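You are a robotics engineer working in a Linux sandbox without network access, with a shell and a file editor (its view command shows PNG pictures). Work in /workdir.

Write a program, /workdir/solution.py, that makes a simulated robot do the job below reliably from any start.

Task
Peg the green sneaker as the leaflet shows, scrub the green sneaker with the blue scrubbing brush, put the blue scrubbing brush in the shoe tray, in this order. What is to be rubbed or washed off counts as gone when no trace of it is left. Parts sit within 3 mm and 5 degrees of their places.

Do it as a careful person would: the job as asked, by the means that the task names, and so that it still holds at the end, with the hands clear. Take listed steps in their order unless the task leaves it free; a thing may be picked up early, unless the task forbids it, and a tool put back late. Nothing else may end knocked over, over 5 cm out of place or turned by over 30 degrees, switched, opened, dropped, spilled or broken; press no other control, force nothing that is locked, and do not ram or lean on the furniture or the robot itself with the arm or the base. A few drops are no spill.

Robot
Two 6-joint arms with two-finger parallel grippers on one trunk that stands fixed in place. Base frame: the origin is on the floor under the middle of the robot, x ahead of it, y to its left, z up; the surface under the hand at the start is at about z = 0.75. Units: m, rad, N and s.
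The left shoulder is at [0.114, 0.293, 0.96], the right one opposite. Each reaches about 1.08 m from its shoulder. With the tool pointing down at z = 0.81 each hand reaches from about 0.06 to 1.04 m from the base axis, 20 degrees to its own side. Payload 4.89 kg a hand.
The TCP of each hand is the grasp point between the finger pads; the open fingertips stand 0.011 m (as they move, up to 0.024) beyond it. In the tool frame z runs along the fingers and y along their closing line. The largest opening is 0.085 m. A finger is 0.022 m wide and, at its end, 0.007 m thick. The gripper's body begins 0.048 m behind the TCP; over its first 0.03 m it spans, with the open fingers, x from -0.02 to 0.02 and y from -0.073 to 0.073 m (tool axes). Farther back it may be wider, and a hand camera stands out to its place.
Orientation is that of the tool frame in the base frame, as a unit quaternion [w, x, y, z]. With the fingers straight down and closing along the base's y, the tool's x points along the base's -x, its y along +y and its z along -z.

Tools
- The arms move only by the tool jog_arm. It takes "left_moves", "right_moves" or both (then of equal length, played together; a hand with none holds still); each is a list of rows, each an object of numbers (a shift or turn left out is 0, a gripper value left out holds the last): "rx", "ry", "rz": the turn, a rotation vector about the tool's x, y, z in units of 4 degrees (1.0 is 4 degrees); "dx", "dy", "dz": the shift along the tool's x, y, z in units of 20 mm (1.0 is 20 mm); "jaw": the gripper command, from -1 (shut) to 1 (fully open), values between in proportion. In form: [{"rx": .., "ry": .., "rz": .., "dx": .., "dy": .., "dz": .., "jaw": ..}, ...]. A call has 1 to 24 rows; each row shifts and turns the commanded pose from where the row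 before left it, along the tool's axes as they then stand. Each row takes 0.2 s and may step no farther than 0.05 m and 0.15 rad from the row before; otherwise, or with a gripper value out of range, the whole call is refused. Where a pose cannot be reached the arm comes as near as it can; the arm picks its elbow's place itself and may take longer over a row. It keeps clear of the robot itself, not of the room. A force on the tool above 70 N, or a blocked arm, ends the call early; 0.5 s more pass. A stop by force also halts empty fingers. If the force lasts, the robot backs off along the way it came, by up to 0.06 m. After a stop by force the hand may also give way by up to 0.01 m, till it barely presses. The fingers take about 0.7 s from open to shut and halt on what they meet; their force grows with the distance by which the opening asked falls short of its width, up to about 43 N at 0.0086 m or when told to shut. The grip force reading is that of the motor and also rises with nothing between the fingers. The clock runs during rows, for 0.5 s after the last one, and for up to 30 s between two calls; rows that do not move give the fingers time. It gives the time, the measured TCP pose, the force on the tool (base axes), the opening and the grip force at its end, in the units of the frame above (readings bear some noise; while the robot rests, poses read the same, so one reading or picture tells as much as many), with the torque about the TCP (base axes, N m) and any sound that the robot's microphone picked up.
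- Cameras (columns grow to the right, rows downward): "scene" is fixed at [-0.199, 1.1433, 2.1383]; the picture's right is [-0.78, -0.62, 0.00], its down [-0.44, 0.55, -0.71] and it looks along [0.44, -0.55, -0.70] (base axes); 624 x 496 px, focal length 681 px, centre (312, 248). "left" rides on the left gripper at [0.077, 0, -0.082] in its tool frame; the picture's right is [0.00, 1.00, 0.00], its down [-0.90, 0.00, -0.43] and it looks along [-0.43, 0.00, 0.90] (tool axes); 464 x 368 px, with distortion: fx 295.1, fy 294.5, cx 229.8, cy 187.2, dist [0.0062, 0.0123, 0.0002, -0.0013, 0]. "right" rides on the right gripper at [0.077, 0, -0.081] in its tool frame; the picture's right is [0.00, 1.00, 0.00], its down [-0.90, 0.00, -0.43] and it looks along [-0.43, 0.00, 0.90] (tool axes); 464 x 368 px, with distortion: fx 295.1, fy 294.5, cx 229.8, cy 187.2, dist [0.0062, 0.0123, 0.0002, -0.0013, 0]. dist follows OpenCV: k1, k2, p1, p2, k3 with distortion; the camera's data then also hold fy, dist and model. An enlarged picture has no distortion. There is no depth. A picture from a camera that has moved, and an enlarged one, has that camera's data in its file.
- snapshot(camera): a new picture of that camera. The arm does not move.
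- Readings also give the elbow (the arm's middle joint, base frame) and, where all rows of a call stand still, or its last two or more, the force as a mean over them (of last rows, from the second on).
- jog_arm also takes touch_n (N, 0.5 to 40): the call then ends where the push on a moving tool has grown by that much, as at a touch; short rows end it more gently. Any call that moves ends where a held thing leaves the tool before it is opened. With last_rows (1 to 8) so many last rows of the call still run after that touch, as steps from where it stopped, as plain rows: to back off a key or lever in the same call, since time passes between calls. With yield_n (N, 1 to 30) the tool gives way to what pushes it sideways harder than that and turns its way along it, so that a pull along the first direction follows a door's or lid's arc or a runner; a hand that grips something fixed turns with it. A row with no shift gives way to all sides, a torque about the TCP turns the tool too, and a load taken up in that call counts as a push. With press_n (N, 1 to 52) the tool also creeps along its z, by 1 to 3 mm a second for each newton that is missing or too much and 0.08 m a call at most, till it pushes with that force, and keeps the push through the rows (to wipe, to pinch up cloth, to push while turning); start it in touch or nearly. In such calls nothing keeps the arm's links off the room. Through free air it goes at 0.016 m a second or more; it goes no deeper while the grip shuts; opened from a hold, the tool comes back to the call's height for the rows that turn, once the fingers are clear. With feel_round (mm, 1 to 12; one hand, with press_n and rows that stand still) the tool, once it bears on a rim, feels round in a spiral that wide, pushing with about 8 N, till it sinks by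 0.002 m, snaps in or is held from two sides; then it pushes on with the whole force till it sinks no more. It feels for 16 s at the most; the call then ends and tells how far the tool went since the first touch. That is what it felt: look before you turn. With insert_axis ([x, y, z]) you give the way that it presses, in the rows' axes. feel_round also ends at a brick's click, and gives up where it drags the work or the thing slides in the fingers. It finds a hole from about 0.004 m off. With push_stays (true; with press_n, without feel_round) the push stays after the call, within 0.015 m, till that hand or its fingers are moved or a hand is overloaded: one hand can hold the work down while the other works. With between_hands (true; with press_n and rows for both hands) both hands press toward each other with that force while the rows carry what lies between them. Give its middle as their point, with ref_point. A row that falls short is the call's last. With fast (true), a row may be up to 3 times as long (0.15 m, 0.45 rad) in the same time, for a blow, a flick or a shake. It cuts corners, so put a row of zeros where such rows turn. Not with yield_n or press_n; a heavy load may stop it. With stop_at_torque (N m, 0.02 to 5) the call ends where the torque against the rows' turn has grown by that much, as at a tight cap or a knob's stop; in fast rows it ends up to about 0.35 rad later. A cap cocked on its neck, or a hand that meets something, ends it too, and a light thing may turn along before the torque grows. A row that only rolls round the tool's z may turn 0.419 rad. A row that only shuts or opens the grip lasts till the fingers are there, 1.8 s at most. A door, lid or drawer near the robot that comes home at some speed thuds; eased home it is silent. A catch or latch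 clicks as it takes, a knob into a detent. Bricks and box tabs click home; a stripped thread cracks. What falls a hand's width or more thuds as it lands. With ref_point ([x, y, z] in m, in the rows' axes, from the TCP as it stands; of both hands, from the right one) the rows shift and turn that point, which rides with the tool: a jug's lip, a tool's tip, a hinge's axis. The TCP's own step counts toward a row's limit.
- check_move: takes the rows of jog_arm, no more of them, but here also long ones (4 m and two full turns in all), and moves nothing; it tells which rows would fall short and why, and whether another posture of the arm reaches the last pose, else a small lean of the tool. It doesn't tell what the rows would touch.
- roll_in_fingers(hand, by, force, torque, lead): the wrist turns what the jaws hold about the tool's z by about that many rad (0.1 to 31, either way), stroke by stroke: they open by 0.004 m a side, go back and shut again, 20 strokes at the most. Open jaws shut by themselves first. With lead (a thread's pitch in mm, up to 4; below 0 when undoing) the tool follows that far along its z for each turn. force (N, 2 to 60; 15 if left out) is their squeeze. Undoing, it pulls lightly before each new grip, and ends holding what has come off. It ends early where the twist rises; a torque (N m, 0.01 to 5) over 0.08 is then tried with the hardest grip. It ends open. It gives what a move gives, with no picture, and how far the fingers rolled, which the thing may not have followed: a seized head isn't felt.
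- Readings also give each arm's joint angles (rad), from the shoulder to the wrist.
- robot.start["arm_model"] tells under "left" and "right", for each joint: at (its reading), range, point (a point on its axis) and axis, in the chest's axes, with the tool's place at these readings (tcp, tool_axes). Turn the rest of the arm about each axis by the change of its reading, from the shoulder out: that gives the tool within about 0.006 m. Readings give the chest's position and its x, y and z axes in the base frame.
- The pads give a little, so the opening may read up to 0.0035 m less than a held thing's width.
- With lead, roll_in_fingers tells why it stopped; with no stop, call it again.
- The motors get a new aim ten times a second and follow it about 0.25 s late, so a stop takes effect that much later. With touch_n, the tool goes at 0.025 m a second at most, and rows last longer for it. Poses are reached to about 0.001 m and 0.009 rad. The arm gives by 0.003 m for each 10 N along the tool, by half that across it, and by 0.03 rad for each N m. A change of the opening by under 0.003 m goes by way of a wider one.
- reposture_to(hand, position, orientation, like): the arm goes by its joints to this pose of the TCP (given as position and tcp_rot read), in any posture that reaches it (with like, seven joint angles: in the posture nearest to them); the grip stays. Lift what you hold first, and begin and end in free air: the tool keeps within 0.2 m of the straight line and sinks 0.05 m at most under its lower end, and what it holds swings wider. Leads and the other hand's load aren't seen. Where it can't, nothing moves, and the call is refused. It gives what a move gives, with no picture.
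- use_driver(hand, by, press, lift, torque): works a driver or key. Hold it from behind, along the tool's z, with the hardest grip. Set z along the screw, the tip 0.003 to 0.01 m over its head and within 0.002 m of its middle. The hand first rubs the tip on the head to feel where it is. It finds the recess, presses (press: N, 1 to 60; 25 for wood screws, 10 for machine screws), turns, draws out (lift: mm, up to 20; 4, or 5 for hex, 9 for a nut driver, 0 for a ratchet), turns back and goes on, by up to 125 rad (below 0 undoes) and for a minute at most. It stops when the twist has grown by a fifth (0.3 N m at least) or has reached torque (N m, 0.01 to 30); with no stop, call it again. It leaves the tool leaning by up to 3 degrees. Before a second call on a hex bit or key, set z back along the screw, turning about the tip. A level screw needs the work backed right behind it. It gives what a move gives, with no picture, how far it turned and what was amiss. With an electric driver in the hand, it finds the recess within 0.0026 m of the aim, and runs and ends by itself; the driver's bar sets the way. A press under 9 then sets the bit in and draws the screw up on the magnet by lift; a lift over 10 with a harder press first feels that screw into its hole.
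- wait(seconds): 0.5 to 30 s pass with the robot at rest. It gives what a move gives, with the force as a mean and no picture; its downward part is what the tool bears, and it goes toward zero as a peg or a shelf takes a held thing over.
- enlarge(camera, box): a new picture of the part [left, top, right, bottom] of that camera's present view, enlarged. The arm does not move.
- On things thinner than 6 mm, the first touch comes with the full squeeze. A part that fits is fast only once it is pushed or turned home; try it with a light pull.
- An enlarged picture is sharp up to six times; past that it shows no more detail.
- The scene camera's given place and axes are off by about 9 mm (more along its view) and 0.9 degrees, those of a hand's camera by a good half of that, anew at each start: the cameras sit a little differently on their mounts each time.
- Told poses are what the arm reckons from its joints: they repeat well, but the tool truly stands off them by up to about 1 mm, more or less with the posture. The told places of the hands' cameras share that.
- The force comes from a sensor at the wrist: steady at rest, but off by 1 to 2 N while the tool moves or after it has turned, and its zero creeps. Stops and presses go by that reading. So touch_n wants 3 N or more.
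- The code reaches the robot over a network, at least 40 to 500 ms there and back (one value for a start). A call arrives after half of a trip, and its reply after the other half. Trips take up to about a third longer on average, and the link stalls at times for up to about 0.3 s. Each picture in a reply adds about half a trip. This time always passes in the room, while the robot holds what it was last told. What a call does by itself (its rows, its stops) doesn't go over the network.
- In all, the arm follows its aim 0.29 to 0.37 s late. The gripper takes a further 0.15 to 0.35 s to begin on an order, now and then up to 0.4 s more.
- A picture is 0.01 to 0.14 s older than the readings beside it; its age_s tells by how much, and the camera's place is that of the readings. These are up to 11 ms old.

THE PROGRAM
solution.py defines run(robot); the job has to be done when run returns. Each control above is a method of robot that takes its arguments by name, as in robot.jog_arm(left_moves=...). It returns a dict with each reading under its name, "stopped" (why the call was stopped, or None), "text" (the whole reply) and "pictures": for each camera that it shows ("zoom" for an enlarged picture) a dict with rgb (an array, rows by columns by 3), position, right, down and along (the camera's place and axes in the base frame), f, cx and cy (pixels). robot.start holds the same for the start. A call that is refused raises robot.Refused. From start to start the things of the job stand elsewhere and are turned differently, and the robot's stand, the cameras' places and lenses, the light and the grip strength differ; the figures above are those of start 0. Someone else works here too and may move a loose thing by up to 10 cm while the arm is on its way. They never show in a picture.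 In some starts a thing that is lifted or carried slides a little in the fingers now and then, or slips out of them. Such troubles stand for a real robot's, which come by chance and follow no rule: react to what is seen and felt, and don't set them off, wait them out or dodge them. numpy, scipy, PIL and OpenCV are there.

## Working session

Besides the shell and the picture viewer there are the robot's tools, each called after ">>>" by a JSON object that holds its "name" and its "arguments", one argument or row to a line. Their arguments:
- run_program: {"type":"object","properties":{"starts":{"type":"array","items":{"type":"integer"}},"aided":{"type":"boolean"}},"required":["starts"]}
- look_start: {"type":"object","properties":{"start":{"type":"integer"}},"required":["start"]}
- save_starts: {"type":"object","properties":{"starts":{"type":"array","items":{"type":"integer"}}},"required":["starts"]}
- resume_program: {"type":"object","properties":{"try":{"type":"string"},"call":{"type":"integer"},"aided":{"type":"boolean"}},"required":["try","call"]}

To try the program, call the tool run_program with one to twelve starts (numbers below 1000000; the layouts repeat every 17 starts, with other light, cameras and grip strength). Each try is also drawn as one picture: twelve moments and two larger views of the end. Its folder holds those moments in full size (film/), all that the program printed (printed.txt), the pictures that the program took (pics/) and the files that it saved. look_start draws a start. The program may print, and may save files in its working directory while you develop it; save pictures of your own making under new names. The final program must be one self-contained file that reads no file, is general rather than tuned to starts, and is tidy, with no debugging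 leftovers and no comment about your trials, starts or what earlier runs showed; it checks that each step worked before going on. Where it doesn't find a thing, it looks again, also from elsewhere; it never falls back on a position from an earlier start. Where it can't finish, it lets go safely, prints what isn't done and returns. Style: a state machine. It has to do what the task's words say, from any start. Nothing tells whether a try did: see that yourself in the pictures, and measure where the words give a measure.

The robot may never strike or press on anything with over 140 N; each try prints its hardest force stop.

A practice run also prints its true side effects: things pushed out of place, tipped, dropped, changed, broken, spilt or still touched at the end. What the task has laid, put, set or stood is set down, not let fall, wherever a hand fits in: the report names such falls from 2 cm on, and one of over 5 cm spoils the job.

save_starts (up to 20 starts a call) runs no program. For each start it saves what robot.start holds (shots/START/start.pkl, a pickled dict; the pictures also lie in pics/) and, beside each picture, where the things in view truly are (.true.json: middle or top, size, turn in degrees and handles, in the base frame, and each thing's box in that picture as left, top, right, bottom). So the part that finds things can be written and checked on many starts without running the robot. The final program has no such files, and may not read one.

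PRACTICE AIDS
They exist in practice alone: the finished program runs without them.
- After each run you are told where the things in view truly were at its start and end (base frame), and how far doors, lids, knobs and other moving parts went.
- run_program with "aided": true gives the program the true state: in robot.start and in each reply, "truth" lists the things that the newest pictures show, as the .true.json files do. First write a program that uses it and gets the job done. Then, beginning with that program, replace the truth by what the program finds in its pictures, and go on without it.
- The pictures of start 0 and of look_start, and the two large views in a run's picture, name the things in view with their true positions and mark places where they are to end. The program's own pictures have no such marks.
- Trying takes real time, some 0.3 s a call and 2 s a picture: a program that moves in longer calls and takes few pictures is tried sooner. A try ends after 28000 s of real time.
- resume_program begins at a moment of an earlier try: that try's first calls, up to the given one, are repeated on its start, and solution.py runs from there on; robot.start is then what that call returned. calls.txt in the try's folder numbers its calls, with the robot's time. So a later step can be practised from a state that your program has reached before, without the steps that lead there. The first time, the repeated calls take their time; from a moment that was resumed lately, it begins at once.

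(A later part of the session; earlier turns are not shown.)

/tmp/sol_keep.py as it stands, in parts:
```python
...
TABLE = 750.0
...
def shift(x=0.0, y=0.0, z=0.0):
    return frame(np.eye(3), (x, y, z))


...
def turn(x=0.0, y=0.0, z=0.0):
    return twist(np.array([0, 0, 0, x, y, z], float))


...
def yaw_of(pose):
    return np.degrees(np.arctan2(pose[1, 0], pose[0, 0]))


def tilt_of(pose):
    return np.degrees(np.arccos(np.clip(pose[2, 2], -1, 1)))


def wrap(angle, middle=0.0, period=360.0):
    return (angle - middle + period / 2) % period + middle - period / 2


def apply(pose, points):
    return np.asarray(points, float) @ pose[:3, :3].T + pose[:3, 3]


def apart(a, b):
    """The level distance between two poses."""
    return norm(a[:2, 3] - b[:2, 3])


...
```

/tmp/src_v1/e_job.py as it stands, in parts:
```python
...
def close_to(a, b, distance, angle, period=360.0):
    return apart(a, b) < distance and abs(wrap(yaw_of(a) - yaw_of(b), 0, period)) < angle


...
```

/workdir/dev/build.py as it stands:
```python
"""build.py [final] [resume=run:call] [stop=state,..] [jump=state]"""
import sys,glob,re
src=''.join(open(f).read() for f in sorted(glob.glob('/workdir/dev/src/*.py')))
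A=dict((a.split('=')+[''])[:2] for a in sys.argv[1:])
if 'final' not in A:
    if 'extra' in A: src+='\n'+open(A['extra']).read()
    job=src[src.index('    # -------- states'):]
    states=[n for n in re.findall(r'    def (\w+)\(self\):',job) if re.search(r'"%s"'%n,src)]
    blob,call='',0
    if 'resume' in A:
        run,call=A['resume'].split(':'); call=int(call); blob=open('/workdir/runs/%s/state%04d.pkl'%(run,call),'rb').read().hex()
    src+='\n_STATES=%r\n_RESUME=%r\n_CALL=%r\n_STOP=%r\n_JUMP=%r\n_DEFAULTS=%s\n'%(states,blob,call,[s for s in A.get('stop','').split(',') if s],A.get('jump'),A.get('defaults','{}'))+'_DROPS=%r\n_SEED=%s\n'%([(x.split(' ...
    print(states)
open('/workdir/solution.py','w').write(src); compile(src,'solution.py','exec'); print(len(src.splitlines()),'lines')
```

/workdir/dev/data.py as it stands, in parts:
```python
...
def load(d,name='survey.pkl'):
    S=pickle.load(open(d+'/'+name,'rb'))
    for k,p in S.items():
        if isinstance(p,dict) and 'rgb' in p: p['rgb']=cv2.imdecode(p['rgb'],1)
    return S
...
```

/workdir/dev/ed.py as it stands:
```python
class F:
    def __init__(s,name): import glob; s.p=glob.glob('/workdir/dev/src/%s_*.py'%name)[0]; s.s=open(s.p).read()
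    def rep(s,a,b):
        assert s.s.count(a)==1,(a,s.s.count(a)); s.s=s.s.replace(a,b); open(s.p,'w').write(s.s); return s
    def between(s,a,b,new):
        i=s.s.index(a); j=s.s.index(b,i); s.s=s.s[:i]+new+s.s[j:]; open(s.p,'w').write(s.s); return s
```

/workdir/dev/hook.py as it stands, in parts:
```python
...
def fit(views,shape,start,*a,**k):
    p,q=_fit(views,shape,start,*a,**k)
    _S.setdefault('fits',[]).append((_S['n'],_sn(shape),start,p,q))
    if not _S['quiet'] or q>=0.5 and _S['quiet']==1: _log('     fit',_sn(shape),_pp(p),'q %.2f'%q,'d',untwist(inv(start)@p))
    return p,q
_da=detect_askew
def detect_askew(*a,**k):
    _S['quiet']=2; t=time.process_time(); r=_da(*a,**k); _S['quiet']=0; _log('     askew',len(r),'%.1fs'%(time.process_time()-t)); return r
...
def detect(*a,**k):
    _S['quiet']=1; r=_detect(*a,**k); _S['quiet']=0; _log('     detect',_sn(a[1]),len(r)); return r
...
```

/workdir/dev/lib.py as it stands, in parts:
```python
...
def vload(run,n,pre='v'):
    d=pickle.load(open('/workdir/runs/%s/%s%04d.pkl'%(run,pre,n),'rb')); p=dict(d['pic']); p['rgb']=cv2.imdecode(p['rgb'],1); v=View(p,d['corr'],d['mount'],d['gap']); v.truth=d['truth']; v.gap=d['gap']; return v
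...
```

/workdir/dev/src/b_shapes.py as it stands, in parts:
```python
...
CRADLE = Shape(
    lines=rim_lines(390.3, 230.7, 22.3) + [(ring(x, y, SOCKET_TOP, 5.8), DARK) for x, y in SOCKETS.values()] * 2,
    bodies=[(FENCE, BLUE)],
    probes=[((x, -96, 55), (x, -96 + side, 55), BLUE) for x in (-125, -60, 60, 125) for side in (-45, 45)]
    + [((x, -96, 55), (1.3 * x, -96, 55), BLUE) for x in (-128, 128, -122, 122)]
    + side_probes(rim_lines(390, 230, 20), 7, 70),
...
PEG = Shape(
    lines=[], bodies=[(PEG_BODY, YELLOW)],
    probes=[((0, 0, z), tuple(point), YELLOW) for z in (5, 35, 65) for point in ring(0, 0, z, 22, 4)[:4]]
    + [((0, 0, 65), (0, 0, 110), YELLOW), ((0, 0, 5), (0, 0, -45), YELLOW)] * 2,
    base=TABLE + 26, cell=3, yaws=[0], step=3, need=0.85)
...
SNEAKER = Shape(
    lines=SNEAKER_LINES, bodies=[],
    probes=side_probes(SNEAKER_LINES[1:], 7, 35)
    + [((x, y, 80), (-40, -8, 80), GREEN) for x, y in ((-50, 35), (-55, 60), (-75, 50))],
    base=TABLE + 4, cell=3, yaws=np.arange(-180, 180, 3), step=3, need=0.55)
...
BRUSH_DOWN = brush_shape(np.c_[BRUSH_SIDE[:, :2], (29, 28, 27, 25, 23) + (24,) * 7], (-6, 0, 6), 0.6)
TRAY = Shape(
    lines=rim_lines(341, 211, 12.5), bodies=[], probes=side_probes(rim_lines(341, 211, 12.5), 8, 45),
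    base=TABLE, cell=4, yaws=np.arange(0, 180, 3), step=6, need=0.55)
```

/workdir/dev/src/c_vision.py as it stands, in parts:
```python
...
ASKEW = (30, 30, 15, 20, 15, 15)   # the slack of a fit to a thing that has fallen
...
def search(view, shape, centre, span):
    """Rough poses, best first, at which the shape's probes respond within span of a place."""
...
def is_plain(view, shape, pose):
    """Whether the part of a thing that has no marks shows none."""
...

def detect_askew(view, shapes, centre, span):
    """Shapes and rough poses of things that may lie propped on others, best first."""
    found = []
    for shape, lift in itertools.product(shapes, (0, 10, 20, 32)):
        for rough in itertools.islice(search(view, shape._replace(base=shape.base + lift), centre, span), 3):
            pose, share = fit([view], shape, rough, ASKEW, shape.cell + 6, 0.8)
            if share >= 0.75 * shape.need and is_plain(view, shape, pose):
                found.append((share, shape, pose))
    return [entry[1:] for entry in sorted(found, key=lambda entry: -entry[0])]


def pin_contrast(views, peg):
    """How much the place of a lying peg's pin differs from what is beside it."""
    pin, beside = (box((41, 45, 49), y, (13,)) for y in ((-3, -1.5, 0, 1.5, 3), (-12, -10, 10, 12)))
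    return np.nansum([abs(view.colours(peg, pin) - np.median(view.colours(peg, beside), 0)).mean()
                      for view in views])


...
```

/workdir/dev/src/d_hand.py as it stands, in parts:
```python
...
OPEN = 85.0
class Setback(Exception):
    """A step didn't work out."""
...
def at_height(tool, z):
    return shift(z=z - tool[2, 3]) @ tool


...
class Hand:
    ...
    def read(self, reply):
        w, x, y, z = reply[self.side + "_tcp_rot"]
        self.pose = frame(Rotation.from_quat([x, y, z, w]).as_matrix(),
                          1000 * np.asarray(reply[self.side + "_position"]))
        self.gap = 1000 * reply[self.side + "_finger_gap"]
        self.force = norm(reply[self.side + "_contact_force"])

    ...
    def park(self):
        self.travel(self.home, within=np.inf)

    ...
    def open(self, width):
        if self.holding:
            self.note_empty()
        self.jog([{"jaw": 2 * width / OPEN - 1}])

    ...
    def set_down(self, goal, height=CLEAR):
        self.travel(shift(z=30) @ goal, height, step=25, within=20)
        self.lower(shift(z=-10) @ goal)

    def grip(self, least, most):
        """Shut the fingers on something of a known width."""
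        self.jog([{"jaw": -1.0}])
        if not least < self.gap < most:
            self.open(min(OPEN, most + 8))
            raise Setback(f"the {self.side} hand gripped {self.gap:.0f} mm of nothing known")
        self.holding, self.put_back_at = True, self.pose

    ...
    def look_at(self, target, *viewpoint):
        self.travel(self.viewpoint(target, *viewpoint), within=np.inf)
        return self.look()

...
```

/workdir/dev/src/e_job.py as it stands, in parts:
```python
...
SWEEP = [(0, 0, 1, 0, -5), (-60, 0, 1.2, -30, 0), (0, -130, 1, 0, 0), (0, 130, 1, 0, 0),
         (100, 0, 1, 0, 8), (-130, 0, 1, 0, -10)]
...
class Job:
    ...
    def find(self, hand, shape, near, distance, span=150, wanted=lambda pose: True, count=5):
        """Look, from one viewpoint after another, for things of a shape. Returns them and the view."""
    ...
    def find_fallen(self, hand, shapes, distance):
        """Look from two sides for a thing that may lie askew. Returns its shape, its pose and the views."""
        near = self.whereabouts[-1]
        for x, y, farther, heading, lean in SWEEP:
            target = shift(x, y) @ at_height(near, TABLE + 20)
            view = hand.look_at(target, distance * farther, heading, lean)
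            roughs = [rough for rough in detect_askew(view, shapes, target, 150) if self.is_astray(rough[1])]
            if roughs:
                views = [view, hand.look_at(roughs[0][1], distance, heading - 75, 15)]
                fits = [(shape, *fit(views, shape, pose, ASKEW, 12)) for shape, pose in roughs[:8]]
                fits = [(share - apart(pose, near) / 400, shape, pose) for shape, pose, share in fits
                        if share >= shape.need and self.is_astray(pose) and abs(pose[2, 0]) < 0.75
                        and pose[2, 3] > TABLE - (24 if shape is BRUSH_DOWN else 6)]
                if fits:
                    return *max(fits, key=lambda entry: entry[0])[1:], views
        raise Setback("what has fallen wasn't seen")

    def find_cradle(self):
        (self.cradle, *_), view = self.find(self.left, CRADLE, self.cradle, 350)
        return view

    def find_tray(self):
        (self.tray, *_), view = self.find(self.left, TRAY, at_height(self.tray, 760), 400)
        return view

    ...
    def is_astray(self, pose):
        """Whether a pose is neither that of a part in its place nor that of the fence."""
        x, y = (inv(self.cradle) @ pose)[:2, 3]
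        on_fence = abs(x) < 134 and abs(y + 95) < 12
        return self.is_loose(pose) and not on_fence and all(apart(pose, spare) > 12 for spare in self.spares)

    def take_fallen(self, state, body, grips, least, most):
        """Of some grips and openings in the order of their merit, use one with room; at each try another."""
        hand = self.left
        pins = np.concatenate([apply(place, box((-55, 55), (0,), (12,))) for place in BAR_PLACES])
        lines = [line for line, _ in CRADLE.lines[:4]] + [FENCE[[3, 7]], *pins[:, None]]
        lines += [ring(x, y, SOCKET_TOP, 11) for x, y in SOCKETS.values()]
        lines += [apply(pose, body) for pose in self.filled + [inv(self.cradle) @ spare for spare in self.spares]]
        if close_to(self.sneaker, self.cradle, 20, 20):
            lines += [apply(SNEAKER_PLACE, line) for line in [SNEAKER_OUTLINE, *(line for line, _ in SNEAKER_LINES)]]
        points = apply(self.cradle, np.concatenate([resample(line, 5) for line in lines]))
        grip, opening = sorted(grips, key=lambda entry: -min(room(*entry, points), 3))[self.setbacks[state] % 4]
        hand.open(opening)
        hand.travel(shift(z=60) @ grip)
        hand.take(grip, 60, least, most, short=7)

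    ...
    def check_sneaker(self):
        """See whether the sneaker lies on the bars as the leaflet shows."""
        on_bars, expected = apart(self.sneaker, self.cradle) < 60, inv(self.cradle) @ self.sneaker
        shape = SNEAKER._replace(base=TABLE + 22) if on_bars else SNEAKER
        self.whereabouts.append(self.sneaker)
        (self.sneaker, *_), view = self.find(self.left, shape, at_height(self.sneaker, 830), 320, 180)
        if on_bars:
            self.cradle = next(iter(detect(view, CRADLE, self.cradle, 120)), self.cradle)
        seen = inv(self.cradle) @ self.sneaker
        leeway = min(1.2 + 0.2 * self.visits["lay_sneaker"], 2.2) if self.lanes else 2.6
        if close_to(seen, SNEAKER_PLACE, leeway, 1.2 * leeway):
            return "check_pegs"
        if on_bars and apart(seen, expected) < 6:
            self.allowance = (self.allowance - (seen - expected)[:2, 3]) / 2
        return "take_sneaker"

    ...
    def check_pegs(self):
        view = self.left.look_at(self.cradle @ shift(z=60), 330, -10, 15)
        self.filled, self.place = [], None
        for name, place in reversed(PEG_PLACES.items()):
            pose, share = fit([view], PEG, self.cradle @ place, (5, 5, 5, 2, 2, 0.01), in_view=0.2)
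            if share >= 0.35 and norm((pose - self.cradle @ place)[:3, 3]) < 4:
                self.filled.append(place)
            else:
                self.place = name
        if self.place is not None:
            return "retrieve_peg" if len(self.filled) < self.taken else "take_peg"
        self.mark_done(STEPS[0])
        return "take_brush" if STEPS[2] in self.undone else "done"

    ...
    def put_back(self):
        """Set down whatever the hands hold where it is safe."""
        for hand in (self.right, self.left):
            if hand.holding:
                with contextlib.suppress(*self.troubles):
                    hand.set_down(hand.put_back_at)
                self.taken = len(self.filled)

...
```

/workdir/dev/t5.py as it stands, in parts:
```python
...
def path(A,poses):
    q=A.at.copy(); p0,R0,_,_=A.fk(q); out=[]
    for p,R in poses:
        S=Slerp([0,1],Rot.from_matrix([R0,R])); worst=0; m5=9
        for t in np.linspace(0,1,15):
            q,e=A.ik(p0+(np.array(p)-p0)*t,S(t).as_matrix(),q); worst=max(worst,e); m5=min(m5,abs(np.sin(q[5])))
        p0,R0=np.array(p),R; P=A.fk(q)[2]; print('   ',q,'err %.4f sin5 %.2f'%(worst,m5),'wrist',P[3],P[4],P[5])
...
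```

View /tmp/m.png

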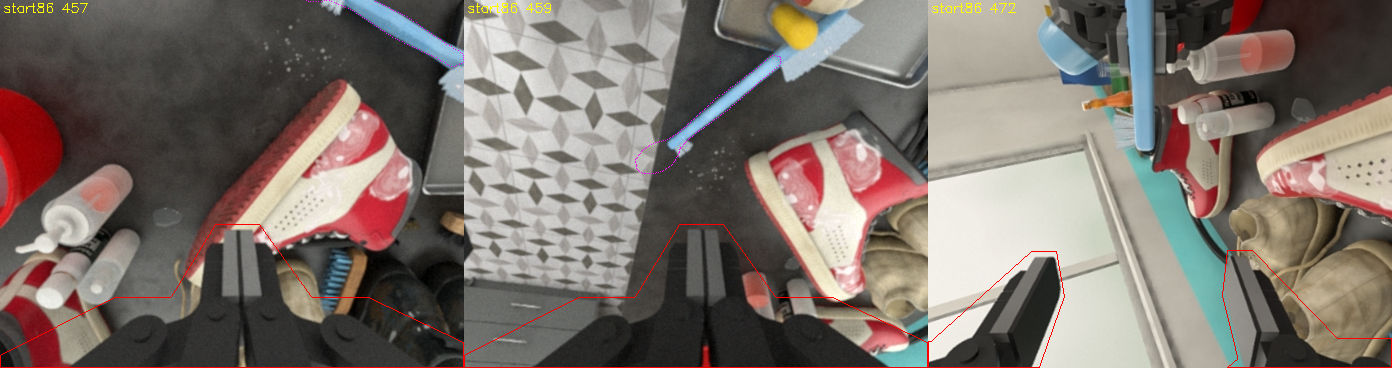

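```bash
cd /workdir/dev; ./st 044_start85; W=150 ./lg 044_start85 215 300 | sed "s/{'hardest.*//" | grep -v "fit TRAY\|fit PEG .* q 0.[0-6]" | cut -c1-170 | head -130
```

```text
0:survey 17:check_bars 19:take_bar 28:set_bar 36:check_bars 38:take_bar 50:take_bar 59:set_bar 67:check_bars 69:check_sneaker 71:take_sneaker 77:lay_sneaker 91:check_sneaker 93:take_sneaker 99:lay_sneaker 105:check_sneaker 107:check_pegs 109:take_peg 121:set_peg [121  FORCED DROP] [123  SETBACK the left hand lost what it held] 126:check_pegs 128:retrieve_peg [138  SETBACK the left hand met something on its way down] 141:check_pegs 143:retrieve_peg [153  SETBACK the left hand met something on its way down] 156:check_pegs 158:retrieve_peg [170  SETBACK the left hand lost what it held] 173:check_pegs 175:retrieve_peg 190:retrieve_peg [197  SETBACK the left hand can't get where it has to] 200:check_pegs 202:retrieve_peg 208:stand_peg 225:take_peg 238:set_peg [246  SETBACK the part doesn't go home] 254:check_pegs 256:take_peg 268:set_peg [269  FORCED DROP] [271  SETBACK the left hand lost what it held] 274:check_pegs 276:retrieve_peg [284  SETBACK something is in the left hand's way] 288:check_pegs t=509.2
 215 362.9 jog l 7 [655. 475.4 871.7] F [0.1,0.3,-1.3] M [-0.08,-0.05,-0.05] gap 0.0216 29.6 
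 216 368.5 jog l 24 [655. 475.8 871.3] F [10.4,0.5,0.9] M [-0.09,1.38,-0.86] gap 0.0216 28.8 
 217 370.6 jog l 6 [655.1 475.8 871.6] F [13.5,0.4,1.8] M [-0.04,1.83,-1.1] gap 0.0216 28.8 
 218 374.8 jog l 17 [838.9 156.5 872.9] F [11.4,0.3,0.9] M [-0.18,1.58,-0.31] gap 0.0216 29.2 
 219 374.8 in_hand PEG (854.8 153.6 825.2 | yaw -9.8 tilt 0.3) q 1.00 of 3 slid [-0.8 -0.1 1.2 -0.1 0.2 -0. ]
 220 377.1 jog l 6 [884.6 157. 851.1] F [11.2,0.6,1.0] M [-0.22,1.54,-0.32] gap 0.0216 29.7 
 221 379.6 jog l 8 {'touch_n': 5} [884.5 156.7 823.2] F [1.2,-0.4,1.2] M [0.0,0.07,0.0] gap 0.0216 28.7 row 8 (left touch 
 222 381.6 jog l 6 {'press_n': 12,'insert_axis': [0.71,-0.0,0.7]} [884.2 156.7 823. ] F [-1.0,-0.1,11.6] M [0.01,0.0,0.05] gap 0.0216 28.9 
 223 383.4 jog l 1 -0.19999999999999996 [884.1 156.8 823.1] F [0.3,-0.6,0.2] M [0.06,0.07,0.05] gap 0.0346 0.1 
 224 385.0 jog l 4 [849.1 162.1 851.4] F [0.4,-0.7,-0.6] M [0.07,-0.02,0.07] gap 0.0346 0.0 
 225 386.0 jog l 1 [849.5 163.1 857.6] F [-0.1,-0.5,-0.8] M [0.05,-0.09,0.04] gap 0.0346 0.1 
 225 386.0 STATE take_peg
 226 389.0 jog l 10 [ 888. 170.2 1004.7] F [-3.3,-0.2,-1.7] M [0.11,-0.55,-0.03] gap 0.0346 0.0 
 226 389.0 REACH 0.0,0.103,1.225,1.56,0.122] | left_elbow: [0.4452,0.3611,1.1301] | left hand out of reach,approached as far as the arm can: row 10 (r
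 227 390.0 jog l 1 [ 887.3 170.6 1004.7] F [-2.9,-0.2,-1.2] M [0.11,-0.48,-0.02] gap 0.0346 0.1 
 227 390.0 REACH 0.0,0.049,1.192,1.56,0.122] | left_elbow: [0.4491,0.3602,1.1199] | left hand out of reach,approached as far as the arm can: row 1 (ro
 228 391.0 jog l 1 [ 887.1 170.7 1004. ] F [-3.0,-0.3,-1.6] M [0.11,-0.5,-0.02] gap 0.0346 0.1 
 228 391.0 REACH ,0.0,0.049,1.19,1.56,0.122] | left_elbow: [0.4491,0.3602,1.1199] | left hand out of reach,approached as far as the arm can: row 1 (ro
 229 391.0 fit PEG (889.1 282.3 776.2 | yaw -0.6 tilt 0.1) q 1.00 d [ 4.1 4.3 0.2 -0. 0.1 -0.6]
 229 391.0 fit PEG (895.8 217.7 776.1 | yaw 1.7 tilt 0.0) q 1.00 d [1.8 2.7 0.1 0. 0. 1.7]
 229 391.0 fit PEG (902.8 153.5 776.0 | yaw 5.1 tilt 0.0) q 1.00 d [ 2.8 4.5 -0. 0. -0. 5.1]
 229 391.0 fit PEG (787.0 71.3 776.0 | yaw -0.6 tilt 0.0) q 0.74 d [-5. 0.3 0. 0. 0. -0.6]
 231 393.4 jog l 1 -0.15294117647058825 [ 887.1 170.7 1004. ] F [-3.2,-0.4,-1.4] M [0.12,-0.55,-0.03] gap 0.0364 0.0 
 232 395.1 jog l 4 [898.9 154.2 901.9] F [-1.7,0.2,-0.7] M [0.02,-0.32,-0.02] gap 0.0364 0.2 
 233 395.1 fit PEG (902.8 153.5 776.3 | yaw 3.6 tilt 0.1) q 1.00 d [ 0. 0. 0.3 -0. 0.1 -1.5]
 234 396.6 jog l 2 [899.2 154.2 875.7] F [-1.9,-0.2,-0.9] M [0.08,-0.34,-0.02] gap 0.0364 0.0 
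 235 399.2 jog l 9 {'touch_n': 5} [899.7 154.1 833.9] F [0.4,0.1,0.0] M [-0.02,0.08,0.0] gap 0.0364 0.0 
 236 400.6 jog l 1 -1.0 [899.6 154. 834.1] F [0.2,0.1,0.5] M [-0.03,0.02,-0.01] gap 0.0216 28.8 
 237 402.3 jog l 4 [899.6 154.2 859.7] F [-0.5,0.2,-1.1] M [-0.03,-0.08,-0.02] gap 0.0216 29.3 
 238 403.7 jog l 3 [848.9 154. 881.1] F [0.2,0.1,-1.2] M [0.0,0.03,-0.01] gap 0.0216 29.0 
 238 403.7 STATE set_peg
 239 406.0 jog l 7 [742. 299.3 879.4] F [0.3,-0.2,-0.9] M [0.04,0.04,-0.01] gap 0.0216 28.4 
 240 409.6 jog l 14 [592.2 288.9 879. ] F [5.1,0.2,0.4] M [-0.02,0.79,-0.18] gap 0.0216 29.2 
 241 409.6 in_hand PEG (591.8 286.5 821.0 | yaw -90.0 tilt 0.4) q 0.88 of 3 slid [-1.3 -0.3 -0.2 -0.2 0.7 -0. ]
 242 411.0 jog l 1 [592.5 288.8 880. ] F [4.8,0.0,-0.1] M [0.0,0.76,-0.19] gap 0.0216 28.5 
 243 412.4 jog l 3 [592.3 279.2 858.7] F [4.7,0.7,0.8] M [-0.08,0.74,-0.18] gap 0.0216 28.8 
 244 413.9 jog l 8 {'touch_n': 5} [591.9 279.2 850.2] F [-0.1,-0.1,0.4] M [0.0,-0.04,0.01] gap 0.0216 29.2 row 4 (left touch 
 245 431.3 jog l 4 {'press_n': 12,'feel_round': 4,'insert_axis': [0.15,-0.0,0.99]} [591.5 279. 850.2] F [1.9,1.5,5.9] M [0.12,-0.1,-0.01] gap 0.0216 2
 246 432.3 jog l 1 [590.8 280.1 855.3] F [-0.2,-0.2,-0.9] M [0.02,-0.04,-0.01] gap 0.0216 28.7 
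 246 432.3 SETBACK the part doesn't go home
 247 433.3 jog r 1 [ 428.9 -560.2 1079.3] F [0.2,-0.1,0.6] M [0.01,0.04,-0.02] gap 0.0853 0.0 
 248 434.3 jog l 1 [590.7 280.2 855.3] F [-0.7,-0.5,-0.8] M [0.06,-0.11,0.0] gap 0.0216 28.8 
 249 439.8 jog l 23 [900.5 156.9 859.7] F [-5.0,-0.4,-0.8] M [0.07,-0.8,0.11] gap 0.0216 28.3 
 250 440.8 jog l 1 [899.4 153.8 864.6] F [-4.7,-0.8,-1.7] M [0.12,-0.76,0.08] gap 0.0216 28.8 
 251 443.6 jog l 11 {'touch_n': 3.5} [899.5 154.1 834.2] F [-0.3,0.1,1.5] M [-0.02,-0.05,0.01] gap 0.0216 28.4 row 11 (left touch 
 252 445.0 jog l 1 -0.1623529411764706 [899.5 154.1 834.2] F [-0.5,-0.1,1.1] M [0.02,-0.05,0.02] gap 0.0356 0.1 
 253 446.6 jog l 4 [899.5 154. 884.3] F [0.1,0.1,-0.1] M [-0.01,0.02,-0.01] gap 0.0356 0.0 
 254 448.0 jog l 3 [899.3 154. 924.3] F [0.0,0.1,0.4] M [-0.02,0.01,-0.01] gap 0.0356 0.0 
 254 448.0 STATE check_pegs
 255 451.6 jog l 9 [ 554.6 126. 1039.9] F [0.5,0.3,0.6] M [-0.05,0.09,0.0] gap 0.0356 0.1 
 256 451.6 STATE take_peg
 257 454.6 jog l 8 [ 878.3 169.3 1007.7] F [-1.4,0.2,0.8] M [-0.01,-0.24,0.0] gap 0.0356 0.1 
 257 454.6 REACH ,0.0,0.134,1.21,1.557,0.129] | left_elbow: [0.4411,0.3609,1.139] | left hand out of reach,approached as far as the arm can: row 8 (ro
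 258 455.6 jog l 1 [ 878.7 169.4 1007.8] F [-1.6,-0.2,-0.1] M [0.05,-0.25,0.0] gap 0.0356 0.0 
 258 455.6 REACH ,0.0,0.124,1.204,1.557,0.129] | left_elbow: [0.442,0.3608,1.137] | left hand out of reach,approached as far as the arm can: row 1 (ro
 259 455.6 fit PEG (889.4 282.2 776.1 | yaw 0.7 tilt 0.1) q 1.00 d [ 4.4 4.2 0.1 -0. 0.1 0.7]
 259 455.6 fit PEG (896.0 217.5 776.1 | yaw 1.2 tilt 0.0) q 0.97 d [2. 5.5 0.1 0. 0. 1.2]
 259 455.6 fit PEG (903.0 153.1 775.9 | yaw -6.1 tilt 0.0) q 1.00 d [-3. 7.1 -0.1 -0. -0. -6.1]
 261 457.2 jog l 1 -0.15294117647058825 [ 878.7 169.4 1007.8] F [-1.3,-0.4,0.0] M [0.07,-0.22,-0.01] gap 0.0356 0.0 
 262 458.9 jog l 4 [899.6 153.6 901.5] F [0.0,-0.3,1.0] M [0.04,0.02,0.02] gap 0.0356 0.0 
 263 458.9 fit PEG (902.6 153.3 776.2 | yaw -5.7 tilt 0.0) q 1.00 d [-0.4 0.2 0.3 -0. 0.1 0.5]
 264 460.4 jog l 2 [899.2 153.5 875. ] F [0.3,0.0,1.0] M [0.0,0.06,0.01] gap 0.0356 0.1 
 265 463.1 jog l 9 {'touch_n': 5} [899.1 153.8 832.9] F [0.0,-0.1,0.0] M [0.01,-0.02,0.01] gap 0.0356 0.1 
 266 464.6 jog l 1 -1.0 [899.2 153.8 833.2] F [-0.2,0.2,0.3] M [-0.03,-0.03,0.0] gap 0.0216 28.2 
 267 466.3 jog l 4 [899.2 153.9 859.1] F [0.3,0.1,-1.1] M [-0.01,0.02,-0.01] gap 0.0216 29.0 
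 268 467.7 jog l 3 [848.9 153.7 881.1] F [-0.1,0.1,-0.4] M [-0.01,-0.01,0.0] gap 0.0216 28.3 
 268 467.7 STATE set_peg
 269 469.9 jog l 7 [741.7 299.5 880.1] F [0.3,0.2,-1.1] M [-0.03,0.01,-0.02] gap 0.0216 28.8 
 269 469.9 FORCED DROP
 270 471.7 jog l 5 [688.3 296.4 879.7] F [1.7,0.5,1.4] M [-0.02,0.29,-0.05] gap 0.0374 0.4 
 271 473.3 jog l 1 -1.0 [688.1 296.3 879.5] F [2.0,0.2,0.1] M [-0.03,0.3,-0.05] gap 0.0 23.4 
 271 473.3 SETBACK the left hand lost what it held
 272 474.4 jog r 1 [ 428.9 -560.2 1079.3] F [-0.2,0.5,0.0] M [-0.06,-0.02,-0.02] gap 0.0853 0.1 
 273 475.4 jog l 1 [688.1 296.3 879.5] F [1.9,0.5,0.1] M [-0.07,0.29,-0.07] gap 0.0 23.2 
 274 476.8 jog l 3 [688. 296.2 919.6] F [1.7,0.5,-0.4] M [-0.09,0.26,-0.06] gap 0.0 23.2 
 274 476.8 STATE check_pegs
 275 479.1 jog l 7 [ 553.8 125.2 1041.6] F [0.0,0.1,-0.5] M [-0.05,0.0,-0.01] gap 0.0 23.8 
 276 479.1 STATE retrieve_peg
 277 481.5 jog l 6 [713.6 296.8 978.2] F [-1.7,0.1,-0.5] M [0.01,-0.29,0.0] gap 0.0 22.9 
 278 481.5 askew 7 0.4s
 279 485.0 jog l 10 [673.8 277.4 971.9] F [4.3,1.1,0.6] M [-0.15,0.67,-0.23] gap 0.0 23.4 
 280 485.0 fit LYING_PEG (675.1 230.7 755.1 | yaw -1.9 tilt 8.2) q 0.76 d [ -3.6 -2.8 -3.1 -10.2 13.4 -1.2]
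 280 485.0 fit LYING_PEG (675.1 231.7 754.9 | yaw -2.0 tilt 3.2) q 0.76 d [-3.6 -2.5 -5.3 -6. 11.7 -1.7]
 280 485.0 fit LYING_PEG (675.1 235.0 755.3 | yaw -2.2 tilt 14.6) q 0.76 d [-0.5 -0.7 -3.4 3.2 3.2 -1.4]
 280 485.0 fit LYING_PEG (674.0 234.1 756.2 | yaw -3.5 tilt 9.4) q 0.82 d [ 0.9 -2. -5. -1.2 1.8 -1.2]
 281 488.2 jog l 10 [ 671.1 466. 1066.3] F [-1.4,-0.1,-0.9] M [0.03,-0.24,0.0] gap 0.0 23.2 
 283 490.6 jog l 1 0.8823529411764706 [ 671.1 465.7 1066.6] F [-1.9,-0.5,-0.9] M [0.09,-0.31,-0.01] gap 0.0806 0.1 
 284 494.4 jog l 15 [674.2 219.4 850. ] F [0.4,-1.2,18.4] M [-0.22,1.4,-0.25] gap 0.0839 9.2 
 284 494.4 SETBACK something is in the left hand's way
 285 496.1 jog r 1 [ 428.4 -560.4 1079.4] F [-0.5,0.1,0.1] M [0.0,-0.05,-0.01] gap 0.0853 0.1 
 286 497.1 jog l 1 [674.5 219.8 850.3] F [1.1,-1.1,19.8] M [-0.24,1.47,-0.22] gap 0.0832 9.0 
 287 498.5 jog l 3 [674.6 219.4 883.3] F [4.9,0.6,1.0] M [-0.03,0.71,-0.31] gap 0.0799 0.1 
 288 499.5 jog l 1 [673.8 219.9 890.2] F [4.4,0.2,0.6] M [-0.01,0.65,-0.28] gap 0.0799 0.0 
 288 499.5 STATE check_pegs
 289 502.9 jog l 13 [ 554.5 125. 1041. ] F [0.3,-0.2,-0.4] M [0.03,0.05,0.01] gap 0.0799 0.1 
 291 505.6 jog l 8 [ 510.9 466.9 1086.5] F [-1.5,-0.8,-0.6] M [0.12,-0.26,-0.01] gap 0.0799 0.0 
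 292 509.2 jog r 14 [ 472.3 35. 1177. ] F [0.5,0.4,-0.2] M [-0.04,0.05,-0.03] gap 0.0853 0.1 
 292 509.2 END
```

```bash
cd /workdir/dev; cat om.py | head -30; ./py <<'E'
# cradle estimate from the check_pegs views against the truth
import re
R=sorted(glob.glob('/workdir/runs/04[23]_*')+glob.glob('/workdir/runs/039_*'))
for d in R:
    run=os.path.basename(d); L=open(d+'/log.txt').read().splitlines(); out=[]
    for i,l in enumerate(L):
        if 'STATE check_pegs' in l or 'STATE check_sneaker' in l:
            n=next((int(x.split()[0]) for x in L[i:i+12] if 'snapshot' in x),None)
            if n is None: continue
            v=vload(run,n); t=[x for x in v.truth if 'cradle' in x['name']]
            if not t: continue
            T=shift(t[0]['centre'][0]*1000,t[0]['centre'][1]*1000,750)@turn(z=t[0]['yaw'])
            st=pickle.load(open(d+'/state%04d.pkl'%int(l.split()[0]),'rb'))[1]
            c=detect(v,CRADLE,st['cradle'],120)
            out.append(l.split()[3][6]+':'+(('%.1f,%.1f,%.1f,%.1f'%(*(c[0]-T)[:3,3],wrap(yaw_of(c[0])-yaw_of(T),0,90))) if c else 'none'))
    print(run[-7:],' '.join(out))
E
```

```text
"""om.py RUN.. [from=N] : ortho maps of the sneaker from the zooms"""
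from lib import *
Z=np.load('shoe2.npz')['Z']-754; k=3
xs,ys=np.meshgrid(np.arange(-146,146,1/k),np.arange(62,-72,-1/k))
G=np.dstack([xs,ys,cv2.remap(Z.astype(np.float32),(xs+155).astype(np.float32),(90-ys).astype(np.float32),cv2.INTER_LINEAR)])
def maps(run,lo=0,hi=1e9):
    out=[]
    sts=sorted(glob.glob('/workdir/runs/%s/state*.pkl'%run))
    for f in sorted(glob.glob('/workdir/runs/%s/z*.pkl'%run)):
        n=int(f[-8:-4])
        if not lo<=n<=hi: continue
        S=level(pickle.load(open([s for s in sts if int(s[-8:-4])<n][-1],'rb'))[1]['sneaker'],772)
        v=vload(run,n,'z'); p,q=fit([v],SNEAKER,S,in_view=0.2)
        out.append((n,q,v.sample(v.project(apply(p,G)))))
    return out
def blend(ms):
    A=np.array([m[2] for m in ms]); blue=A[...,2]>1.12*A[...,0]; blue&=A[...,2]>1.02*A[...,1]
    for a,b in zip(A,blue): a[cv2.dilate(b.astype(np.uint8),np.ones((7,7)))>0]=np.nan
    pale=(A[...,0]+A[...,2])/2/A[...,1]; i=np.nanargmin(np.where(np.isnan(pale),9,pale),0)
    return np.take_along_axis(A,i[None,...,None],0)[0]
def show(c):
    rgb=(np.nan_to_num(c)**2*255).astype(np.uint8); pale=np.nan_to_num((c[...,0]+c[...,2])/2/c[...,1]); pale=cv2.GaussianBlur(pale,(0,0),1.5)
    base=np.median(pale[(abs(xs+62)<8)&(abs(ys-40)<8)]); br=cv2.GaussianBlur(np.nan_to_num(c[...,2]/(c[...,0]+1e-6)),(0,0),2); b0=np.median(br[(abs(xs+100)<15)&(abs(ys-2)<5)])
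    heat=np.where(pale<0.9,(pale-base+0.02)/0.14,(br-b0+0.01)/0.06)
    return [rgb,cv2.applyColorMap(np.clip(heat*255,0,255).astype(np.uint8),cv2.COLORMAP_TURBO)[...,::-1].copy()]
if __name__=='__main__':
    ims=[]
    for a in sys.argv[1:]:
        run,*r=a.split(':'); ms=maps(run,*map(int,r)); print(a,[(m[0],round(m[1],2)) for m in ms]); im=show(blend(ms)); cv2.putText(im[0],a,(5,15),0,0.5,(255,255,0)); ims+=im
    mont(ims,2)
start43 s:none s:-0.8,-0.7,0.8,0.1 s:-0.9,-0.5,0.6,0.1 s:-1.0,-0.8,0.6,0.1 s:-0.6,-0.6,0.5,0.1 s:-0.5,-0.7,0.5,0.1 p:-0.4,-0.6,-0.1,-0.0 p:-0.4,-0.6,0.1,-0.0 p:-0.2,-0.6,0.3,0.0 p:-0.2,-0.6,0.1,0.0 s:-0.6,-0.8,0.6,0.1 p:-0.2,-0.2,0.2,0.0
start45 s:none s:-0.1,0.8,0.8,0.0 p:-0.3,0.8,0.6,-0.1 p:-0.2,0.6,0.7,-0.2 p:-0.3,0.6,0.4,-0.1 p:-0.1,0.9,0.6,-0.1 s:0.1,0.5,0.9,-0.0 s:0.1,0.9,0.9,0.0 p:-0.4,0.8,0.7,-0.1
start68 s:none s:-0.6,0.3,0.9,0.3 p:0.0,0.3,0.3,0.3 p:-0.4,0.3,-0.1,0.3 p:-0.1,0.3,0.2,0.4 p:-0.3,-0.0,0.0,0.4 s:0.1,0.2,0.6,0.3 p:-0.1,0.2,0.2,0.3
start69 s:none s:-0.3,0.1,0.7,0.5 p:-0.3,-0.2,0.3,0.4 p:-0.4,-0.1,0.4,0.3 p:-0.5,0.1,0.4,0.4 p:-0.1,0.0,0.6,0.4 s:-0.1,-0.4,1.0,0.4 s:-0.4,0.1,0.6,0.4 p:-0.0,-0.3,0.3,0.4
start71 s:none s:-0.6,-0.4,0.5,-0.6 s:-0.2,-0.4,0.6,-0.5 p:-0.6,-0.2,0.0,-0.6 p:-0.7,-0.6,-0.1,-0.6 p:-0.5,0.4,-0.3,-0.5 p:-0.8,-0.3,0.2,-0.5 s:-0.5,-1.3,1.1,-0.6 s:-0.5,0.3,0.6,-0.6 p:-0.8,-0.0,0.4,-0.6
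start73 s:none s:-0.3,-0.9,0.3,0.1 p:0.3,-1.1,-0.3,0.0 p:-0.0,-1.2,0.0,0.0 p:0.1,-1.1,-0.0,0.0 p:-0.0,-1.0,0.1,0.0 s:-0.4,-0.6,0.4,0.1 p:-0.2,-1.2,-0.1,0.0
start75 s:none s:-0.8,0.0,0.7,0.1 s:-0.6,-0.1,0.8,-0.0 p:-0.8,-0.2,0.2,0.0 p:-0.6,-0.1,0.4,-0.0 p:-0.8,-0.1,0.3,-0.0 p:-0.7,0.1,0.4,0.0 s:-1.0,-0.0,1.0,0.0 s:-0.8,0.0,0.9,0.0 p:-0.7,-0.0,0.3,-0.0
start76 s:none s:-0.2,0.5,0.4,0.1 p:0.6,0.7,0.1,-0.1 p:0.1,0.5,0.1,-0.1 p:0.2,0.6,-0.0,-0.1 p:0.2,0.6,0.1,-0.1 s:-0.0,0.8,0.6,0.1 p:0.1,0.8,0.1,-0.1
start77 s:none s:-0.5,0.0,0.3,0.2 p:-0.5,-0.0,-0.2,0.1 p:-0.2,-0.1,0.0,0.0 p:-0.3,-0.1,0.3,0.1 p:-0.3,-0.2,0.0,0.1 s:-0.4,-0.3,0.4,0.2 p:-0.3,0.0,0.0,0.1
start78 s:none s:-0.6,-0.0,0.2,0.3 p:-0.5,-0.4,-0.0,0.3 p:-0.4,-0.5,-0.2,0.3 p:-0.5,-0.8,0.3,0.4 p:-0.5,-0.7,-0.1,0.4 s:0.1,-0.3,0.4,0.3 p:0.8,-0.8,-0.0,0.3
start79 s:none s:-0.6,-0.9,0.6,0.0 s:-0.3,-0.7,0.5,-0.0 p:-0.3,-0.6,0.1,-0.1 p:-0.1,-0.6,0.5,-0.1 p:-0.4,-0.4,0.6,-0.0 p:-0.2,-0.4,0.3,-0.0 s:-0.4,-0.5,0.6,0.0 p:-0.5,-0.4,0.4,-0.1
start80 s:none s:0.2,0.1,0.2,-0.1 s:0.1,0.3,0.1,-0.2 p:0.4,0.2,-0.5,-0.3 p:0.5,0.2,-0.2,-0.3 p:1.1,0.5,0.0,-0.3 p:0.7,-0.3,0.2,-0.3 s:0.4,-0.2,0.3,-0.1 p:0.8,0.1,-0.2,-0.3
start81 s:none s:0.2,0.0,0.8,-0.0 s:-0.3,-0.1,0.7,-0.0 p:0.4,-0.6,0.4,-0.2 p:0.4,-0.3,0.7,-0.1 p:0.3,-0.3,0.6,-0.1 p:0.6,-0.3,0.5,-0.1 s:-0.0,-0.4,0.7,-0.0 p:0.5,-0.7,0.6,-0.1
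start82 s:none s:0.4,-0.2,0.9,-0.3 p:0.8,-0.4,0.6,-0.4 p:0.7,-0.3,0.6,-0.5 p:0.8,-0.8,0.8,-0.5 p:0.7,-0.4,0.8,-0.4 s:0.2,-0.2,0.8,-0.3 p:0.8,-0.6,0.6,-0.5
start83 s:0.3,1.0,0.5,0.0 s:0.6,0.9,0.3,0.0 p:0.7,0.7,-0.5,-0.1 p:0.6,0.6,-0.1,-0.1 p:0.6,0.5,-0.0,-0.0 p:0.8,0.8,-0.1,-0.0 s:0.4,0.7,0.3,0.0 p:0.4,0.8,-0.2,-0.1
start84 s:none s:0.9,0.0,0.7,-0.2 p:0.8,-0.2,0.5,-0.3 p:0.2,-0.4,0.6,-0.3 p:0.6,-0.1,0.6,-0.3 p:0.5,-0.0,0.5,-0.3 s:0.6,-0.7,0.7,-0.3 p:0.5,-0.1,0.5,-0.3
start85 s:none s:-0.1,-0.6,0.7,-0.0 p:-0.3,-0.5,0.7,-0.1 p:0.1,-0.7,0.7,-0.0 p:-0.2,-1.0,0.4,-0.1 p:-0.1,-0.6,0.4,-0.0 p:-0.2,-0.7,0.5,-0.1 p:-0.3,-0.7,0.5,-0.1 p:0.1,-0.8,0.5,-0.1
start86 s:none s:0.2,-0.1,0.5,0.4 p:0.2,-0.1,0.4,0.3 p:0.4,-0.1,0.5,0.4 p:0.3,0.2,0.6,0.4 p:0.4,-0.1,0.6,0.3 p:0.3,0.1,0.4,0.4 p:0.5,0.3,0.6,0.4 p:0.4,0.0,0.5,0.4
start87 s:none s:-1.0,-0.1,0.4,0.2 s:-0.8,0.1,0.4,0.2 p:-1.2,0.0,0.1,0.1 p:-1.0,-0.2,0.1,0.1
start88 s:none s:0.0,-0.0,0.2,-0.4 p:0.2,-0.4,-0.1,-0.4 p:0.3,-0.3,-0.1,-0.4 p:0.2,0.1,0.1,-0.4 p:0.3,-0.2,-0.0,-0.4 p:0.0,-0.3,-0.0,-0.4 p:0.0,-0.1,-0.1,-0.4 p:-0.1,0.1,-0.0,-0.3
start89 s:none s:-0.2,0.0,-0.1,-0.0 p:0.1,-0.3,-0.3,-0.0 p:0.0,-0.3,-0.3,-0.0 p:-0.0,-0.4,-0.5,-0.0 p:0.0,-0.3,-0.3,-0.0 p:-0.1,-0.3,-0.5,-0.1 p:-0.1,-0.4,-0.4,-0.0 p:0.0,-0.3,-0.2,-0.1
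start90 s:none s:0.7,0.0,0.0,0.5 p:1.4,0.2,-0.0,0.4 p:1.4,0.1,0.0,0.4 p:1.1,0.2,0.0,0.4 p:1.1,0.4,0.0,0.4 p:1.1,0.1,0.1,0.4 p:1.3,0.5,0.1,0.4 p:1.4,-0.0,0.1,0.4 p:1.2,0.3,-0.1,0.4 p:1.3,0.0,0.2,0.4 p:1.3,-0.1,0.2,0.4
start91 s:none s:-1.0,0.7,0.4,-0.0 p:-0.9,-0.1,-0.2,-0.1 p:-0.9,0.3,-0.1,-0.1
start92 s:none s:0.4,0.2,0.6,-0.0 p:0.6,-0.2,0.6,-0.2 p:0.8,0.0,0.7,-0.2 p:0.9,-0.4,0.6,-0.2 p:0.7,-0.4,0.7,-0.2 p:0.7,-0.3,0.5,-0.2 p:1.1,-0.5,0.8,-0.2 p:0.9,-0.2,0.6,-0.2
```

```bash
cd /workdir/dev; cp -r src src_bak_$(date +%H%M); python - <<'E'
exec(open('/workdir/dev/ed.py').read())
F('c').between('def detect_askew','def pin_contrast','''def detect_askew(view, shapes, centre, span):
    """Shapes, rough poses and shares of things that may lie propped on others."""
    found = []
    for shape, lift in itertools.product(shapes, (0, 10, 20, 32)):
        for rough in itertools.islice(search(view, shape._replace(base=shape.base + lift), centre, span), 3):
            pose, share = fit([view], shape, rough, ASKEW, shape.cell + 6, 0.8)
            if is_plain(view, shape, pose):
                found.append((shape, pose, share))
    return found


''')
e=F('e')
e.between('        near = self.whereabouts[-1]\n        for x, y','    def find_cradle','''        near = self.whereabouts[-1]

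        def likeliest(fits, need):
            fits = [(shape, pose, share) for shape, pose, share in fits if share >= need * shape.need
                    and tilt_of(pose) < (30 if shape is PEG else 50) and self.is_astray(pose)]
            return sorted(fits, key=lambda entry: apart(entry[1], near) / 400 - entry[2])

        for x, y, farther, heading, lean in SWEEP:
            target = shift(x, y) @ at_height(near, TABLE + 20)
            view = hand.look_at(target, distance * farther, heading, lean)
            roughs = likeliest(detect_askew(view, shapes, target, 150), 0.75)[:8]
            if roughs:
                views = [view, hand.look_at(roughs[0][1], distance, heading - 75, 15)]
                fits = [(shape, *fit(views, shape, pose, ASKEW, 12)) for shape, pose, _ in roughs]
                for shape, pose, _ in likeliest(fits, 1):
                    if pose[2, 3] > TABLE - (24 if shape is BRUSH_DOWN else 6):
                        return shape, pose, views
        raise Setback("what has fallen wasn't seen")

''')
e.rep('''    def find_tray(self):''','''    def follow_cradle(self, view):
        self.cradle = next(iter(detect(view, CRADLE, self.cradle, 120)), self.cradle)

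    def find_sneaker(self, on_bars):
        shape = SNEAKER._replace(base=TABLE + 22) if on_bars else SNEAKER
        (sneaker, *_), view = self.find(self.left, shape, at_height(self.sneaker, 830), 320, 180)
        return sneaker, view

    def find_tray(self):''')
e.rep('''        shape = SNEAKER._replace(base=TABLE + 22) if on_bars else SNEAKER
        self.whereabouts.append(self.sneaker)
        (self.sneaker, *_), view = self.find(self.left, shape, at_height(self.sneaker, 830), 320, 180)
        if on_bars:
            self.cradle = next(iter(detect(view, CRADLE, self.cradle, 120)), self.cradle)
''','''        self.whereabouts.append(self.sneaker)
        self.sneaker, view = self.find_sneaker(on_bars)
        if on_bars:
            self.follow_cradle(view)
''')
e.rep('''330, -10, 15)
        self.filled, self.place = [], None
''','''330, -10, 15)
        self.follow_cradle(view)
        self.filled, self.place = [], None
''')
e.rep('''        if close_to(self.sneaker, self.cradle, 20, 20):
''','''        lines += [apply(inv(self.cradle) @ self.tray, line) for line, _ in TRAY.lines]
        if close_to(self.sneaker, self.cradle, 60, 20):
''')
e.rep('''        hand = self.left
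        while self.lanes:
''','''        hand, (seen, _) = self.left, self.find_sneaker(on_bars=True)
        if not close_to(seen, self.sneaker, 3, 2):
            self.sneaker = seen
        while self.lanes:
''')
e.rep('''        for hand in (self.right, self.left):
            if hand.holding:
                with contextlib.suppress(*self.troubles):
                    hand.set_down(hand.put_back_at)
''','''        for hand, other in itertools.permutations((self.right, self.left)):
            if hand.holding:
                with contextlib.suppress(*self.troubles):
                    other.park()
                    hand.set_down(hand.put_back_at)
''')
F('d').rep('''        if not least < self.gap < most:
            self.open(min(OPEN, most + 8))
            raise Setback(f"the {self.side} hand gripped {self.gap:.0f} mm of nothing known")
''','''        width = self.gap
        if not least < width < most:
            self.open(min(OPEN, most + 8))
            raise Setback(f"the {self.side} hand shut to {width:.0f} mm, not on the thing")
''')
E
grep -n "self.tray" src/e_job.py; python chk.py; python build.py
```

```text
85:        self.cradle, self.sneaker, self.tray = CRADLE_AREA, TRAY_AREA, TRAY_AREA
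143:        (self.tray, *_), view = self.find(self.left, TRAY, at_height(self.tray, 760), 400)
162:        lines += [apply(inv(self.cradle) @ self.tray, line) for line, _ in TRAY.lines]
405:        rest = shift(*self.tray[:2, 3], TABLE + 4) @ turn(z=-45)
582:        return shift(*self.tray[:2, 3], TABLE + 4) @ turn(z=wrap(yaw_of(self.tray), 180, 180))
unused local step in resample
unused local tint in dot_probes
unused local z in rim_lines
unused local x in rim_lines
unused local y in rim_lines
unused local height in brush_shape
unused local seen in find_edges
unused local pose in errors
unused local peg in pin_contrast
unused local pin in pin_contrast
unused local beside in pin_contrast
unused local x in genexpr
unused local blueness in suds_left
unused local line in blueness
unused local pose in lambda
unused local wanted in find
unused local body in take_fallen
unused local step in mark_done
unused local known in call
unused local r0 in run
unused globals ['dot_probes', 'run', 'sys']
unused attrs ['blueness', 'call', 'dot_probes', 'errors', 'g', 'grip_for', 'layer', 'misses', 'moved']
long []
['survey', 'check_bars', 'take_bar', 'set_bar', 'retrieve_bar', 'check_sneaker', 'retrieve_sneaker', 'take_sneaker', 'lay_sneaker', 'check_pegs', 'take_peg', 'set_peg', 'retrieve_peg', 'stand_peg', 'take_brush', 'hand_over', 'retrieve_brush', 'scrub', 'inspect', 'stow', 'check_tray']
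1437 lines
```

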